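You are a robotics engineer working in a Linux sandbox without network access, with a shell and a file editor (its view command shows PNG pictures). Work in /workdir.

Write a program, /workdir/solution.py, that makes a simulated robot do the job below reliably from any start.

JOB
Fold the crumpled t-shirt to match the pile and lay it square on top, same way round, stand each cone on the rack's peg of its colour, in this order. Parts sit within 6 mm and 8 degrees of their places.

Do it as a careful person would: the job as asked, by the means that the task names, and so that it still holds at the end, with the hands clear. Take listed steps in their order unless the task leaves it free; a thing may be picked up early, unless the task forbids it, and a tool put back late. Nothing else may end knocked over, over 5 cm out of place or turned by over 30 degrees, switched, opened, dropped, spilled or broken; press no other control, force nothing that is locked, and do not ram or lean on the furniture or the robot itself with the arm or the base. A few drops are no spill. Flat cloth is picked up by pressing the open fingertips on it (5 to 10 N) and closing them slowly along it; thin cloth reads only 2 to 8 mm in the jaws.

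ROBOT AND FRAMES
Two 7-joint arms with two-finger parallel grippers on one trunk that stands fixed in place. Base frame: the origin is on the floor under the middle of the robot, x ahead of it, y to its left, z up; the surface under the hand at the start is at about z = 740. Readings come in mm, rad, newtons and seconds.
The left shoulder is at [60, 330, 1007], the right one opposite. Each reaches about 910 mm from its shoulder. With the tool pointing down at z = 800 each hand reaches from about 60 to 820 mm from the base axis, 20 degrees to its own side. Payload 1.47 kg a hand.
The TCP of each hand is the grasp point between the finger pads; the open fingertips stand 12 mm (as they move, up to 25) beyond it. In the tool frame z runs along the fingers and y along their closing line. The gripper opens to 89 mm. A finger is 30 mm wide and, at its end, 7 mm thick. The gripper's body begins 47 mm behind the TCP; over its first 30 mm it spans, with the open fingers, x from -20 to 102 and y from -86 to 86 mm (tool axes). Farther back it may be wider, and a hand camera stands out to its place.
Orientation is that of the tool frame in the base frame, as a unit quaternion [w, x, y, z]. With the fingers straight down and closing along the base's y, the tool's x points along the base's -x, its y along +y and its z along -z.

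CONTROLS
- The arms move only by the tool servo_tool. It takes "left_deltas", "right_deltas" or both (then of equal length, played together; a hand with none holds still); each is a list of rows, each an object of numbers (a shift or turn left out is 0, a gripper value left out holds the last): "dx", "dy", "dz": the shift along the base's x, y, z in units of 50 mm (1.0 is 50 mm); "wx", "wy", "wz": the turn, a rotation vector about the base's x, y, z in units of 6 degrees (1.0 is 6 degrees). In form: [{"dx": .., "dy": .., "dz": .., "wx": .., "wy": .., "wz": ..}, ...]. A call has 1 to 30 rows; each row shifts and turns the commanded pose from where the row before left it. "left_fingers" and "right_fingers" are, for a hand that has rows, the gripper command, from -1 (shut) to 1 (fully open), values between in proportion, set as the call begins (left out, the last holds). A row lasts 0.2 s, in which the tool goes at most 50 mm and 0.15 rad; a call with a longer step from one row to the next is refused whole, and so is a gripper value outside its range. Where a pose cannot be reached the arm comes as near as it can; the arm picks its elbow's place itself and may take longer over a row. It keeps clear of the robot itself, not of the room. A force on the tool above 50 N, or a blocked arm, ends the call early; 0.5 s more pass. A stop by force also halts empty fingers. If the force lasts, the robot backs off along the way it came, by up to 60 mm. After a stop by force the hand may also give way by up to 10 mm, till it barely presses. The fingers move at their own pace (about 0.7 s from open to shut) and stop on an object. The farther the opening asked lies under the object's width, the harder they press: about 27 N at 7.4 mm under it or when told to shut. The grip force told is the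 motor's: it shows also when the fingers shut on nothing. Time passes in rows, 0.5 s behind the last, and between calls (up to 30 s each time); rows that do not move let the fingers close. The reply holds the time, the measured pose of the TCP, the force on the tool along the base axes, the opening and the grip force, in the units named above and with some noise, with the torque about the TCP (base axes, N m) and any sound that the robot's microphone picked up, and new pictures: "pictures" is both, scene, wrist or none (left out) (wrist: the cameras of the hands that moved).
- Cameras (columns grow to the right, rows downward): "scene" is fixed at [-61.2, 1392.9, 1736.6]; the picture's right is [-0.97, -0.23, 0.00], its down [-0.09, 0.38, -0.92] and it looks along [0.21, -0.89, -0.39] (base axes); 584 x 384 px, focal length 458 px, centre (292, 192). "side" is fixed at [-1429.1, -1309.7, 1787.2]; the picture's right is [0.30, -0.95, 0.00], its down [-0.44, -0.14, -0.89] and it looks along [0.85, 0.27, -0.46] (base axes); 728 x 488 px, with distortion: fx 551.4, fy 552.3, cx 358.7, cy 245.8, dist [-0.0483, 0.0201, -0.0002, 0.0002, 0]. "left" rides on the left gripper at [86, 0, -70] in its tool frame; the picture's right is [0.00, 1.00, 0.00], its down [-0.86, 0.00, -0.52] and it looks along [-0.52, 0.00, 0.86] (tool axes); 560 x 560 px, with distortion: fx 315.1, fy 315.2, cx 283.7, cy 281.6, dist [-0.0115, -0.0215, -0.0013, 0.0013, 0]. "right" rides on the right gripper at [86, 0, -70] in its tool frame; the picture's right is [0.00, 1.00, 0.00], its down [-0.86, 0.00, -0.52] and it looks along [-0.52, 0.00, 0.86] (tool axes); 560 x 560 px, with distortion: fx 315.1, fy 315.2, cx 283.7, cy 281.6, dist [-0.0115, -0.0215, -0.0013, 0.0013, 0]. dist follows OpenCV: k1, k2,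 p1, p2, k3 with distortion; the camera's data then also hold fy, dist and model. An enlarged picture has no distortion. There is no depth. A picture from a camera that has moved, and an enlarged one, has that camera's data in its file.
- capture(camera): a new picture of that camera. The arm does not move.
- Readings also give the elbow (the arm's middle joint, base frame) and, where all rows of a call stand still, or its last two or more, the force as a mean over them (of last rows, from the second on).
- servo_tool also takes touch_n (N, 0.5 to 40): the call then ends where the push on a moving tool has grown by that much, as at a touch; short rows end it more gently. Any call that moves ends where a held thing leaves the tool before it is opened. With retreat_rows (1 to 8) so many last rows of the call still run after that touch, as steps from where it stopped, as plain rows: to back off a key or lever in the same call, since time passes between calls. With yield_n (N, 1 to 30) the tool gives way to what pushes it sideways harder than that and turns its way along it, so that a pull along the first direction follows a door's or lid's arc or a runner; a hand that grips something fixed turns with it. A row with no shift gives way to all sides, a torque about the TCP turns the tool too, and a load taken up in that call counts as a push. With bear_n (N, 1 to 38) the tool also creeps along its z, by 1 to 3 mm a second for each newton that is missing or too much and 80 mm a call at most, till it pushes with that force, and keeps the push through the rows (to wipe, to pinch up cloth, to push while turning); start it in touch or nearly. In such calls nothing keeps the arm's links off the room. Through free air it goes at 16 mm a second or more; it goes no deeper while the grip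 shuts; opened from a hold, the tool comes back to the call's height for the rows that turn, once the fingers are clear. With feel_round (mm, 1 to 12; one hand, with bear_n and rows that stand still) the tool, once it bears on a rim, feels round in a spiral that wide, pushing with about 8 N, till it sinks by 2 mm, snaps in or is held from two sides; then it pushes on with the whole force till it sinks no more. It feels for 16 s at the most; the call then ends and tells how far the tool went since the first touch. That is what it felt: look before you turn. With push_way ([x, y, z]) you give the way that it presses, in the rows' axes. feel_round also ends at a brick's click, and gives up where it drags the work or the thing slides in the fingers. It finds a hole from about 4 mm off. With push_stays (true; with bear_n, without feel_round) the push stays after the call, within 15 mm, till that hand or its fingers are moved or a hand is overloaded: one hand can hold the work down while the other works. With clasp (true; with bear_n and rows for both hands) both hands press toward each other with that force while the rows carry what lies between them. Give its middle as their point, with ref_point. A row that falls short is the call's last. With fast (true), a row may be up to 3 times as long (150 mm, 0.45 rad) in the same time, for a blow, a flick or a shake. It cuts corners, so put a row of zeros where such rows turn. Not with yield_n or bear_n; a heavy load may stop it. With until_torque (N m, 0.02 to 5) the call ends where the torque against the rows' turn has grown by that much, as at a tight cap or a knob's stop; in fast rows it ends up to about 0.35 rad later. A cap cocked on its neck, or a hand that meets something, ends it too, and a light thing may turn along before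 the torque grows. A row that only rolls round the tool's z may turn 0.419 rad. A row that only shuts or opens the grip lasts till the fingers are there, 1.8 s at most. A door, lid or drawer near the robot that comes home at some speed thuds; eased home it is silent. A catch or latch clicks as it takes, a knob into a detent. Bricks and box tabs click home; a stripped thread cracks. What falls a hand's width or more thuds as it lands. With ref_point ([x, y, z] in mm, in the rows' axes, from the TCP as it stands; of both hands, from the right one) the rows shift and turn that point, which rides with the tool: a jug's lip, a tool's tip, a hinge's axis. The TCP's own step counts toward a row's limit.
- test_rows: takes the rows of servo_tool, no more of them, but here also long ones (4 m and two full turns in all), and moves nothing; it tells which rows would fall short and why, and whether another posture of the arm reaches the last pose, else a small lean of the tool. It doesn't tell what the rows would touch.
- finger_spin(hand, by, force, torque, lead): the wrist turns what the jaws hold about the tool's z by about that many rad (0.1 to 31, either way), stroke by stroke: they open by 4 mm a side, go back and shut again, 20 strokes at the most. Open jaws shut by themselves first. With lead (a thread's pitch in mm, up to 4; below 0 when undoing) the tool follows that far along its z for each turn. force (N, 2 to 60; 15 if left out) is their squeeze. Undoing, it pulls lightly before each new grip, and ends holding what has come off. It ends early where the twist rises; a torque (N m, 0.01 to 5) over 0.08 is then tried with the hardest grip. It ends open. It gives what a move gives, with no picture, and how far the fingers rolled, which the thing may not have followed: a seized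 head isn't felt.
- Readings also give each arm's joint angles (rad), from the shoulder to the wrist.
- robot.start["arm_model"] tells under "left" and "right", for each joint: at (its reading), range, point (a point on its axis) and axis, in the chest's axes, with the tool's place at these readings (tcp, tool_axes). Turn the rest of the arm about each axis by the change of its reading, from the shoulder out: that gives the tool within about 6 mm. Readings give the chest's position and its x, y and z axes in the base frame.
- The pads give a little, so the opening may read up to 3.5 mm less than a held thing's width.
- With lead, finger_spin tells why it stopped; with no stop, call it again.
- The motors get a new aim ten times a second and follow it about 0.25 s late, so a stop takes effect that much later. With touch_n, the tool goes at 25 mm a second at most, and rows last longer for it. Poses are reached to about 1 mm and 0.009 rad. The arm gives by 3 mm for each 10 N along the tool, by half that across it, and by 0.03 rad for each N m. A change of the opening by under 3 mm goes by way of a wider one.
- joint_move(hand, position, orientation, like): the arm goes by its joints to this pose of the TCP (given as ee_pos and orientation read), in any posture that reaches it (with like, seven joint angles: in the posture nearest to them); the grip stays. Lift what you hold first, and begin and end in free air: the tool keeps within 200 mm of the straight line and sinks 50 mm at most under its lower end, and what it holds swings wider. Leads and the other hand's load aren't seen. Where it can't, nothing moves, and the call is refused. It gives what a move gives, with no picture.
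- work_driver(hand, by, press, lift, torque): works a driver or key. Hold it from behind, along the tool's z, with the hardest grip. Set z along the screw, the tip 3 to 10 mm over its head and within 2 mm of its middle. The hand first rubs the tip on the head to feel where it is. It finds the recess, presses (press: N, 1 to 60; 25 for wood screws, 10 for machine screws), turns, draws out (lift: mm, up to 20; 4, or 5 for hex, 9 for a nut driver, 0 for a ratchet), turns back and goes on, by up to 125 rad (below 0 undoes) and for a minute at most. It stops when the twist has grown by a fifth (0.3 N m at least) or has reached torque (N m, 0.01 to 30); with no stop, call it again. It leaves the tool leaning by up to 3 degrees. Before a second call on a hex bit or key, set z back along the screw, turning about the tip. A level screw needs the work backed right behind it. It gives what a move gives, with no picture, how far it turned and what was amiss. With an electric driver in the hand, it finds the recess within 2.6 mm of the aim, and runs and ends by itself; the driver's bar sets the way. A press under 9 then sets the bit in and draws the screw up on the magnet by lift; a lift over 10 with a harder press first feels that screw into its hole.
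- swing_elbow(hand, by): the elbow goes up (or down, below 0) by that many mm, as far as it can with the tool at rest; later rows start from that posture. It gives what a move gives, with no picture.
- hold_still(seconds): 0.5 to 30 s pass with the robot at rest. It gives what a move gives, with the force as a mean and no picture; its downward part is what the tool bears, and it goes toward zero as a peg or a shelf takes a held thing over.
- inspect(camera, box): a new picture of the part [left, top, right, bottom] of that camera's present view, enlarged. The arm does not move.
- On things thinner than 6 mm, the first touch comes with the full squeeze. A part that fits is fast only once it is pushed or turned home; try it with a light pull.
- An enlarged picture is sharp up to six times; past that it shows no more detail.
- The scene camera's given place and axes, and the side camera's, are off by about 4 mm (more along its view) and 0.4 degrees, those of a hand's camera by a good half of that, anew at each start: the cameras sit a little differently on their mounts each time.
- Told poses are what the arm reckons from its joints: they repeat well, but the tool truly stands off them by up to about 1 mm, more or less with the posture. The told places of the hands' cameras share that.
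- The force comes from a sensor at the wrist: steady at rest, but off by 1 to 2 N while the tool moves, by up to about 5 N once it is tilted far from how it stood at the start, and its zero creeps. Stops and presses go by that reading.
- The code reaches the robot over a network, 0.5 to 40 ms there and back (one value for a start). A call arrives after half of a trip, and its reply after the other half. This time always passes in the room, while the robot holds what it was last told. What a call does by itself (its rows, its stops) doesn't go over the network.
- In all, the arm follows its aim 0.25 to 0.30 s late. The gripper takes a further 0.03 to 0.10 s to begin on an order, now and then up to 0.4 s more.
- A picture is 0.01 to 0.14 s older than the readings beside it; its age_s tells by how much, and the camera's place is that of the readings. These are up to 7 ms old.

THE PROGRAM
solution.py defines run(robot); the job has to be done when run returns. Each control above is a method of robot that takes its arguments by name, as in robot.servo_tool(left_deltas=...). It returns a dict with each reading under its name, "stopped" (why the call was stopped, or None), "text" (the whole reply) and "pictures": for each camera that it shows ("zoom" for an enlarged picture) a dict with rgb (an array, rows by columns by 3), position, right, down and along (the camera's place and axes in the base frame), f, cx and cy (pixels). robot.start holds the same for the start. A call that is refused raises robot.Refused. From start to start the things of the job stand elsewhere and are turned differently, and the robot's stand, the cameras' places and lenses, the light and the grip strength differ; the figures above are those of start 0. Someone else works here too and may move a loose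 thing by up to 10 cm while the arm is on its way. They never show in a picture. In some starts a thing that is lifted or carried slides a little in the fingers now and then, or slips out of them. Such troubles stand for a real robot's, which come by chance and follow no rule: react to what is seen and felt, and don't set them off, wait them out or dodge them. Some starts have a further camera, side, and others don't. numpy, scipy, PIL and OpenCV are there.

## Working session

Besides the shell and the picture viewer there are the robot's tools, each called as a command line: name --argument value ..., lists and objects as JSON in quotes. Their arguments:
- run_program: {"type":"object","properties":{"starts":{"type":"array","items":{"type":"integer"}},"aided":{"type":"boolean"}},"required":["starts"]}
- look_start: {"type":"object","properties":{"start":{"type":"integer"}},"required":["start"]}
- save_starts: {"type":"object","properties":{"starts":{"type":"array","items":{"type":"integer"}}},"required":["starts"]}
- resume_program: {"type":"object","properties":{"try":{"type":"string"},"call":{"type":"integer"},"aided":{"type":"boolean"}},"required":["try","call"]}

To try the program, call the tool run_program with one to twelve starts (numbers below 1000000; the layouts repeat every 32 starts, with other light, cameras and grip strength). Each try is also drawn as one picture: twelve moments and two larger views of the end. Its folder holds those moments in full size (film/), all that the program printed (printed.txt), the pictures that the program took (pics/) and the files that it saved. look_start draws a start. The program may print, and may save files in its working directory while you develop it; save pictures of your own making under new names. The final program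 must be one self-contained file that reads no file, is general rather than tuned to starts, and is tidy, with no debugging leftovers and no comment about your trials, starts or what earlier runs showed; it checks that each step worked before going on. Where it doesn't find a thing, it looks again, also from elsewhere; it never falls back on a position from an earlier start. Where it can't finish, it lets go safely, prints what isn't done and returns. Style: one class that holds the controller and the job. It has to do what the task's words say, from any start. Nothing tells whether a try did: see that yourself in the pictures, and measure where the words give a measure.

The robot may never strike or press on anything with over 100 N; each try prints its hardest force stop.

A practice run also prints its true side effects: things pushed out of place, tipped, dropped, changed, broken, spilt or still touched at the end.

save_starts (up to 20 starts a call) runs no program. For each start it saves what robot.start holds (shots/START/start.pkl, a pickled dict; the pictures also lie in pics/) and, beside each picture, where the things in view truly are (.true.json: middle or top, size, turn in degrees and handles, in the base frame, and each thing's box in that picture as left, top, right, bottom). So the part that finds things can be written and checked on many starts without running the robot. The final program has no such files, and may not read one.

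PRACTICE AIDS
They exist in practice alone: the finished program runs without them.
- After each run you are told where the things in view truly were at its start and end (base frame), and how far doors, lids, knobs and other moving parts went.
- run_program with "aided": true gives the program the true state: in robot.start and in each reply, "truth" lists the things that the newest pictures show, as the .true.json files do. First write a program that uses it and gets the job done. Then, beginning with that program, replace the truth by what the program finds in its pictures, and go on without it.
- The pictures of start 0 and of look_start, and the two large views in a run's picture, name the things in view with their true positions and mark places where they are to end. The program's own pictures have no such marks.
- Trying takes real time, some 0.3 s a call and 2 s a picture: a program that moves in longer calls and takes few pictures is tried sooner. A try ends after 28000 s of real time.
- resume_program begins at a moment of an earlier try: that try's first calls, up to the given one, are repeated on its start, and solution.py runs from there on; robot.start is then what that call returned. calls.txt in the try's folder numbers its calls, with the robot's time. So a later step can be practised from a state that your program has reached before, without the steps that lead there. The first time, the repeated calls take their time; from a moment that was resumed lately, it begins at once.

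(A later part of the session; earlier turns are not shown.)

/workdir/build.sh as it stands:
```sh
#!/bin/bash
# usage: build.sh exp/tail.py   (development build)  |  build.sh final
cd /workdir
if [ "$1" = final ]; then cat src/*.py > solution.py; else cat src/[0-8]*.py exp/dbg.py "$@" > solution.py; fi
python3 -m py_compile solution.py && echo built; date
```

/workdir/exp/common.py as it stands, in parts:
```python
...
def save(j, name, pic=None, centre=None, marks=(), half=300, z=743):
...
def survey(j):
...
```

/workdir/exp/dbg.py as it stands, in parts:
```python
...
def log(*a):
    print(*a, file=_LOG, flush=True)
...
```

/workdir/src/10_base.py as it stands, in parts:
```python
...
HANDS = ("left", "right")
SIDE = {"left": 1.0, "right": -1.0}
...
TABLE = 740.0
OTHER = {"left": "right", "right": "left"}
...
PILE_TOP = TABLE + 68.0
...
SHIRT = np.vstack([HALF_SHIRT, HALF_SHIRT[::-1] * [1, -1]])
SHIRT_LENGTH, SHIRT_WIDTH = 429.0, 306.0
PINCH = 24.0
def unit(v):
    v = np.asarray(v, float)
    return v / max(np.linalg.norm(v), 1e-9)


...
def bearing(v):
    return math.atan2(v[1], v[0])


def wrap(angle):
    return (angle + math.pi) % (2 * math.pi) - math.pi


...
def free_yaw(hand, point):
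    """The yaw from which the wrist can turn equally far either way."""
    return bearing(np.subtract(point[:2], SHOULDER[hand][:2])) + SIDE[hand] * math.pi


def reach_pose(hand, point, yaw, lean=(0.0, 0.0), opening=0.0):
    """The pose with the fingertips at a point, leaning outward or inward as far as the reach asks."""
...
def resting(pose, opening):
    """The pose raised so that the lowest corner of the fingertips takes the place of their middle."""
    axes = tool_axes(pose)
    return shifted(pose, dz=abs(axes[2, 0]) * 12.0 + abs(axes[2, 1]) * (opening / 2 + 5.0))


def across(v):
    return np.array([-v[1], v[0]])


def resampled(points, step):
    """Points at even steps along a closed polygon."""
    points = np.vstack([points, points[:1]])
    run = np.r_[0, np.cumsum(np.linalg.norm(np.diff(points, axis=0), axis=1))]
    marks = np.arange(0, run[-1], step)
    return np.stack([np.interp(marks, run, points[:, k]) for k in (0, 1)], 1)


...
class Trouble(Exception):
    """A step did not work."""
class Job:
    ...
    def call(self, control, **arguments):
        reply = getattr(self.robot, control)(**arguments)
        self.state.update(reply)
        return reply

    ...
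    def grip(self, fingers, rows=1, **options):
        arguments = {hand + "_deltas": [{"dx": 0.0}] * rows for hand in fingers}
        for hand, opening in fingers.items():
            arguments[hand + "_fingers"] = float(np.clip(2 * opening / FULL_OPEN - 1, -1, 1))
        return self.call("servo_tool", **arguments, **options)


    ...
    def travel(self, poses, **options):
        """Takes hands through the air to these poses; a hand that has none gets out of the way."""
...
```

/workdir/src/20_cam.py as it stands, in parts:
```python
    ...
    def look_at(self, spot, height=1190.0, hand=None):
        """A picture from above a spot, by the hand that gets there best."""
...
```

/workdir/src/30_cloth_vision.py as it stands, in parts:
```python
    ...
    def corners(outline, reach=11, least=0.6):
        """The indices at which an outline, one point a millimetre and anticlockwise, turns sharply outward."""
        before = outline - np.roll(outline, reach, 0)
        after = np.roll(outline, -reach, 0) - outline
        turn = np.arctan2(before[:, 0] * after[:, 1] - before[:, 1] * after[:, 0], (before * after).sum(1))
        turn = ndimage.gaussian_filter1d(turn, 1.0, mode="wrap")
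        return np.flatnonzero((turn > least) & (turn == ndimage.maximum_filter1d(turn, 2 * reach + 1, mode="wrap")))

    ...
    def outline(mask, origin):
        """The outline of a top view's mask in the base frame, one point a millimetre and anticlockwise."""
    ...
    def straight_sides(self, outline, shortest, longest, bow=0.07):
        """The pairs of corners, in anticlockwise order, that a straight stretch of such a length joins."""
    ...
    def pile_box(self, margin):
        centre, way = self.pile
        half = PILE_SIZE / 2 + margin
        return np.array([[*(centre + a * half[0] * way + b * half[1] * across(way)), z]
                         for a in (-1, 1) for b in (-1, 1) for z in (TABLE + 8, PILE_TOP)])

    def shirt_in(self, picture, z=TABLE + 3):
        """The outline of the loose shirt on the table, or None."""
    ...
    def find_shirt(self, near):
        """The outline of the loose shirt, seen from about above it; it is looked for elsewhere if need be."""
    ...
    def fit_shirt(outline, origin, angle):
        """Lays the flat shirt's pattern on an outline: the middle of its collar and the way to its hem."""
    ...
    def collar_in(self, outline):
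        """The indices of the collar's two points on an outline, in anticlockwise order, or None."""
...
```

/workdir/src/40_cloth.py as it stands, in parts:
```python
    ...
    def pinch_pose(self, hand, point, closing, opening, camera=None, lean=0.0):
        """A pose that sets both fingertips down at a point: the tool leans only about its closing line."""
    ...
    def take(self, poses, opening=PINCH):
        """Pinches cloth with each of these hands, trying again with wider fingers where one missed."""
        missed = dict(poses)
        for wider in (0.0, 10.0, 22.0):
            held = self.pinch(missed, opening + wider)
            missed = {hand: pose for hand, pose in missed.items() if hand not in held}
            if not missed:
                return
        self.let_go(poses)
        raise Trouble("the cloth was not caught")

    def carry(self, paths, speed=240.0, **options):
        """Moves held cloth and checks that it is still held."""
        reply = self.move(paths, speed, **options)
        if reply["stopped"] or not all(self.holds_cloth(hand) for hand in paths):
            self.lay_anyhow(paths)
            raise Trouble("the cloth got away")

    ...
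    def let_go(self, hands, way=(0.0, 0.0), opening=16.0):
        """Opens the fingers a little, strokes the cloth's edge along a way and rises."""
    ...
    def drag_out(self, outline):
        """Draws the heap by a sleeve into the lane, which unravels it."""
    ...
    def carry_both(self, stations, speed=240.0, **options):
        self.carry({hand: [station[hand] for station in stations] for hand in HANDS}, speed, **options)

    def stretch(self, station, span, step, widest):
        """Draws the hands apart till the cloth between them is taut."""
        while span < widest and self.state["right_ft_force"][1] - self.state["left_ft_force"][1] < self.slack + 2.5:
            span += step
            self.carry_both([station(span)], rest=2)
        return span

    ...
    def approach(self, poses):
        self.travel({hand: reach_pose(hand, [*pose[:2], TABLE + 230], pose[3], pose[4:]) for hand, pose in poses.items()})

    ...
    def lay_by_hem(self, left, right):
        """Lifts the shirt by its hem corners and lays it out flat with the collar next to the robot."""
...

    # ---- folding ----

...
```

View /workdir/dev/v.jpg

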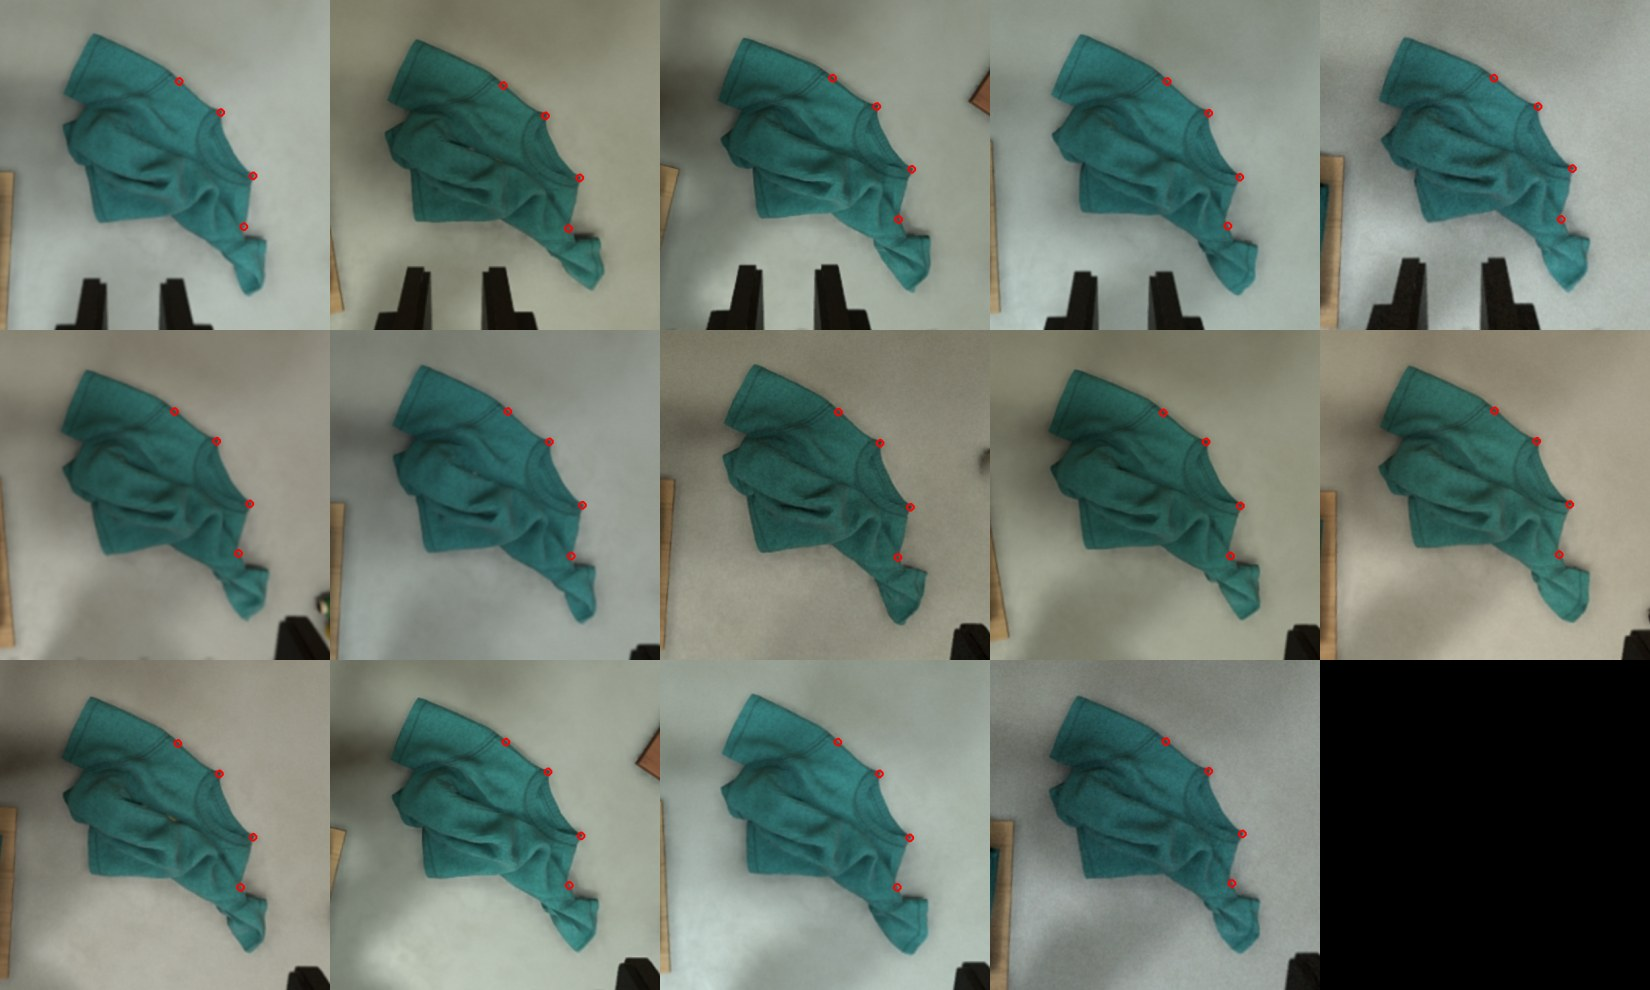

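```bash
cd /workdir; python3 - <<'E'
s=open('src/40_cloth.py').read()
a=s.index('    # ---- folding ----')
s=s[:a]+'''    def edge_poses(self, points, inward, opening=PINCH, lean=0.0):
        """Poses for pinching an edge with both hands, each camera turned away from the other hand if the wrist allows."""
        poses = {}
        for hand, point in points.items():
            camera = bearing(point[:2] - points[OTHER[hand]][:2])
            camera = free_yaw(hand, point) + wrap(camera - free_yaw(hand, point))
            if abs(camera - free_yaw(hand, point)) > 2.75:
                camera -= math.copysign(math.pi, camera - free_yaw(hand, point))
            poses[hand] = self.pinch_pose(hand, point, bearing(inward), opening, camera, lean)
        return poses

    def lay_by_shoulders(self, outline, collar, toward):
        ends = [outline[(k + step) % len(outline)] for k, step in zip(collar, (-self.shoulder_out, self.shoulder_out))]
        inward = across(unit(ends[1] - ends[0]))
        left, right = sorted(ends, key=lambda end: -end[1])
        poses = self.edge_poses({"left": np.r_[left + inward * 12, TABLE + 3], "right": np.r_[right + inward * 12, TABLE + 3]}, inward)
        self.approach(poses)
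        self.take(poses)
        turn = wrap(math.pi / 2 - bearing(left - right))
        span = np.linalg.norm(left - right)

        def at(x, z, span, lean=0.0):
            return {hand: resting(reach_pose(hand, [x, self.lane + side * span / 2, TABLE + z], poses[hand][3] + turn, (lean, -side * 0.15)), 0.0)
                    for hand, side in SIDE.items()}

        rise = {hand: reach_pose(hand, self.tip(hand) + [0, 0, 150], self.pose(hand)[3]) for hand in HANDS}
        start = self.edge + 500 if toward else max(self.edge - 30, 200.0)
        lean = 0.6 if toward else 0.0
        self.carry_both([rise, at(self.edge + 250, 430, span - 10), at(start, 430, span - 6, lean)], rest=2)
        self.slack = self.state["right_ft_force"][1] - self.state["left_ft_force"][1]
        span = self.stretch(lambda span: at(start, 430, span, lean), span, 8, 290)
        self.call("capture", camera="scene")
        if toward:
            end = self.edge + 55
            self.carry_both([at(start - 20, 330, span, lean), at(end + 45, 50, span), at(end + 15, 12, span), at(end, 5, span)])
            self.let_go(HANDS, (-18.0, 0.0))
        else:
            end = max(self.edge + 430, start + 440)
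            self.carry_both([at(start + 90, 350, span), at(end - 45, 50, span), at(end - 15, 12, span), at(end, 5, span)])
            self.let_go(HANDS, (18.0, 0.0))
        return np.array([end - 40, self.lane])

    # ---- folding ----

    def turn_over(self, arcs, way, layers):
        """Turns held edges over: each hand follows an arc given by its end, its height and its last lean."""
        paths = {}
        for hand, (end, height, lean) in arcs.items():
            pose, start, paths[hand] = self.pose(hand), self.tip(hand)[:2], []
            for share in (0.2, 0.36, 0.5, 0.64, 0.78, 0.9, 1.0):
                point = start + (end - start) * (1 - math.cos(share * math.pi)) / 2
                z = TABLE + 3 + 2.0 * layers * share + height * math.sin(share * math.pi)
                paths[hand].append(resting(reach_pose(hand, [*point, z], pose[3], pose[4:] + (lean - pose[4:]) * share), 0.0))
        self.carry(paths, 200.0)
        self.let_go(arcs, way * self.stroke)

    @staticmethod
    def in_frame(frame, points, side=1.0):
        return (points - frame[0]) @ np.array([frame[1], across(frame[1]) * side]).T

    @staticmethod
    def from_frame(frame, point, side=1.0):
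        return frame[0] + frame[1] * point[0] + across(frame[1]) * side * point[1]

    def fold_side(self, hand, frame, seen, goal, height, layers, lean, roll=False):
        """Folds a side inward, taking one of its points from where it is seen to a goal."""
        outward = across(frame[1]) * SIDE[hand]
        point = np.r_[self.from_frame(frame, seen, SIDE[hand]), TABLE + 3]
        if roll:
            pose = self.pinch_pose(hand, point, bearing(frame[1]), PINCH, SIDE[hand] * 1.5 * math.pi, -0.5)
        else:
            pose = self.pinch_pose(hand, point, bearing(outward), PINCH)
        self.approach({hand: pose})
        self.take({hand: pose})
        self.turn_over({hand: (self.from_frame(frame, goal, SIDE[hand]), height, outward * lean)}, -outward, layers)

    def sleeve_end(self, outline, frame, side):
        """The point, in the shirt's frame, by which to take a sleeve."""
        flat = self.in_frame(frame, outline, side)
        sleeve = flat[(flat[:, 0] > 60) & (flat[:, 0] < 215)]
        tip = sleeve[np.argmax(sleeve[:, 1] - 0.25 * abs(sleeve[:, 0] - 125))]
        inward = unit(unit(flat[np.linalg.norm(flat - tip, axis=1) < 35].mean(0) - tip) + [0.0, -1.0])
        return tip + inward * 15

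    def spread_sleeves(self, outline, frame):
        ends = {hand: self.sleeve_end(outline, frame, side) for hand, side in SIDE.items()}
        poses = {hand: self.pinch_pose(hand, np.r_[self.from_frame(frame, ends[hand], side), TABLE + 3], bearing(across(frame[1])), PINCH)
                 for hand, side in SIDE.items()}
        self.approach(poses)
        self.take(poses)

        def at(share, z=14.0):
            return {hand: resting(reach_pose(hand, [*self.from_frame(frame, ends[hand] + share * ([127.0, 229.0] - ends[hand]), side), TABLE + z],
                                             poses[hand][3]), 0.0) for hand, side in SIDE.items()}

        self.carry_both([at(0.0)], rest=2)
        self.slack = self.state["right_ft_force"][1] - self.state["left_ft_force"][1]
        share = self.stretch(at, 0.25, 0.25, 0.99)
        self.carry_both([at(share, 4.0)])
        self.let_go(HANDS, opening=24.0)

    def fold_sleeve(self, hand, outline, frame):
        seen = self.sleeve_end(outline, frame, SIDE[hand])
        radius = seen[1] - self.half_fold
        self.fold_side(hand, frame, seen, (seen[0] - self.skew * radius, self.half_fold - radius), self.arc * radius,
                       4 if hand == "left" else 6, self.fold_lean)

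    def fold_hem_corner(self, hand, outline, frame):
        flat = self.in_frame(frame, outline, SIDE[hand])
        tip = flat[np.argmax(flat @ [1.0, 0.8])]
        radius = SHIRT_WIDTH / 2 - 12 - self.half_hem
        self.fold_side(hand, frame, tip - [18, 12], (SHIRT_LENGTH - 24, self.half_hem - radius), self.corner_arc * radius, 3, self.corner_lean, self.roll)

    def fold_across(self, outline, frame, aside, fold):
        """Folds the strip's end that lies farthest along the frame back over the rest."""
        flat = self.in_frame(frame, outline)
        sides = {hand: side * np.sign(frame[1][0]) for hand, side in SIDE.items()}
        held = {hand: flat[abs(flat[:, 1] - side * aside) < 6][:, 0].max() - 13 for hand, side in sides.items()}
        points = {hand: np.r_[self.from_frame(frame, (held[hand], aside), side), TABLE + 6] for hand, side in sides.items()}
        poses = self.edge_poses(points, frame[1], 30.0, 0.25)
        self.approach(poses)
        self.take(poses, 30.0)
        self.turn_over({hand: (self.from_frame(frame, (2 * fold - held[hand], aside), side), self.hem_arc * (held[hand] - fold),
                               (frame[1] * (frame[1][0] > 0) - across(frame[1]) * side) * 0.25) for hand, side in sides.items()}, -frame[1], 9)

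    def lay_on_pile(self, outline, frame):
        """Lifts the folded shirt by its fold and lays it on the pile, drawing it toward the robot so that its front comes up."""
        collar, way = frame
        flat = self.in_frame(frame, outline)
        fold = flat[abs(flat[:, 1]) < 20][:, 0].max()
        length = fold - flat[:, 0].min()
        beside = flat[abs(flat[:, 0] - fold + 40) < 10][:, 1]
        point = collar + way * (fold - self.pack_depth) + across(way) * (beside.min() + beside.max()) / 2
        pose = self.pinch_pose("left", np.r_[point, TABLE + 16], bearing(way), self.pack_open, 0.5 * math.pi)
        self.approach({"left": pose})
        self.take({"left": pose}, self.pack_open)
        centre, ahead = self.pile
        yaw = pose[3] + wrap(2 * (bearing(ahead) - bearing(way))) / 2
        end = centre - ahead * (length / 2 - self.pack_end)
        high = PILE_TOP + length + 15

        def at(xy, z, turn=yaw):
            return resting(reach_pose("left", [*xy, z], turn), 0.0)

        self.carry({"left": [at(point - way * length * 0.3, TABLE + length * 0.65, pose[3]), at(point - way * length * 0.5, high, pose[3]),
                             at(end + ahead * (length + self.overshoot), high)]}, 160.0, rest=4, pictures="scene")
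        self.carry({"left": [at(end + ahead * length * 0.8, PILE_TOP + length * 0.8), at(end + ahead * 30, PILE_TOP + 45), at(end, PILE_TOP + 10)]}, 130.0)
        self.grip({"left": 0.0}, rows=2, bear_n=4)
        self.grip({"left": self.pack_open}, bear_n=4)
        self.let_go(["left"], -ahead * self.pack_stroke, self.pack_open)
'''
s=s.replace('''        for wider in (0.0, 10.0, 22.0):''','''        for wider in (0.0, 4.0):''')
open('src/40_cloth.py','w').write(s)
E
cat > exp/e8.py <<'E'
STARTS = {5: [481, 430], 8: [457, 350], 9: [369, 164], 11: [350, 471], 14: [420, 408], 22: [417, 324], 2: [428, 299], 17: [453, 357], 1: [360, 468], 12: [430, 485], 24: [494, 258], 13: [417, 111]}
def run(robot):
    j = Job(robot)
    first = survey(j)
    var = int(np.argmin([np.linalg.norm(j.pile[0] - p) for p in STARTS.values()]))
    pick = lambda *v: v[var % len(v)]
    toward = pick(0, 0, 1, 0, 1, 0, 0, 1, 0, 0, 1, 0)
    j.shoulder_out = pick(80, 65, 80, 80, 65, 80, 80, 90, 65, 80, 80, 80)
    spread = pick(1, 0, 1, 1, 0, 0, 1, 1, 1, 0, 0, 1)
    collar_over = pick(1, 1, 1, 0, 0, 0, 1, 1, 1, 0, 1, 0)
    j.half_fold, j.half_hem = 97, 80
    j.skew = pick(0.1, 0.0, 0.1)
    j.arc = pick(0.7, 0.55, 0.7, 0.55, 0.7)
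    j.fold_lean, j.stroke = 0.4, 18
    j.corner_arc = pick(0.8, 1.1, 0.8, 1.1, 1.1, 0.8, 0.8)
    j.corner_lean = pick(0.7, 0.4, 0.7)
    j.roll = pick(0, 0, 1, 1, 0, 1, 0, 0, 1, 0, 0, 0)
    j.hem_arc = pick(0.65, 0.45, 0.55)
    j.pack_open = pick(44, 52)
    j.pack_depth = j.pack_open / 2 - 6
    j.pack_end, j.pack_stroke, j.overshoot = (14, pick(0, 0, 12), 15)
    log('variant', var, 'toward', toward, 'spread', spread, 'collar_over', collar_over, 'roll', j.roll)
    try:
        o = j.shirt_in(first)
        goal = j.drag_out(j.find_shirt(o.mean(0)))
        o = j.find_shirt(goal + [220, 170]); save(j, 'b_drag', centre=(o.min(0) + o.max(0)) / 2, marks=o[j.corners(o)])
        collar = j.lay_by_shoulders(o, j.collar_in(o), toward)
        spot = [j.edge + 255, j.lane]
        o = j.find_shirt(spot); save(j, 'c_lay1', marks=o[j.corners(o)])
        if not toward:
            hems = j.straight_sides(o, 230, 325)
            if not hems: raise Trouble('no hem')
            left, right = min(hems, key=lambda h: h[0][0] + h[1][0])
            collar = j.lay_by_hem(left, right)
            o = j.find_shirt(spot)
        frame = j.fit_shirt(o, collar, 0.0)
        save(j, 'd_lay2', marks=frame[0] + resampled(SHIRT, 8) @ np.array([frame[1], across(frame[1])]))
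        if spread:
            j.spread_sleeves(o, frame)
            o = j.find_shirt(spot)
            frame = j.fit_shirt(o, frame[0], bearing(frame[1]))
            save(j, 'd_spread', marks=frame[0] + resampled(SHIRT, 8) @ np.array([frame[1], across(frame[1])]))
        box = frame[0] + resampled(np.array([[0, -94], [0, 94], [429, 94], [429, -94]]), 10) @ np.array([frame[1], across(frame[1])])
        log('frame', frame)
        for h in HANDS: j.fold_sleeve(h, o, frame)
        o = j.find_shirt(spot); save(j, 'e_half', marks=box)
        for h in HANDS: j.fold_hem_corner(h, o, frame)
        o = j.find_shirt(spot); save(j, 'f_sides', marks=box)
        if collar_over:
            j.fold_across(o, (frame[0], -frame[1]), 74, -228)
            frame = (frame[0] + frame[1] * 456, -frame[1])
        else:
            j.fold_across(o, frame, 62, 224)
        mid = frame[0] + frame[1] * 112
        o = j.find_shirt(mid + [30, 0]); save(j, 'g_pack', marks=box, centre=mid, half=170, z=752)
        j.lay_on_pile(o, frame)
        j.look_at(j.pile[0], hand='left'); save(j, 'h_pile', centre=j.pile[0], half=170, z=PILE_TOP + 10, marks=resampled(j.pile_box(0)[[0, 2, 6, 4], :2], 10))
        j.travel({'left': reach_pose('left', [j.pile[0][0], j.pile[0][1] - 240, 860], 0.5 * math.pi, (0, 0.45))})
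        cv2.imwrite('i_side.png', j.call('capture', camera='left')['pictures']['left']['rgb'][::-1, ::-1, ::-1][100:400, 130:430])
    except Trouble as e:
        log('TROUBLE', e); print(e)
E
./build.sh exp/common.py exp/e8.py
```

```text
built
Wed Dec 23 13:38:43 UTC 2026
```

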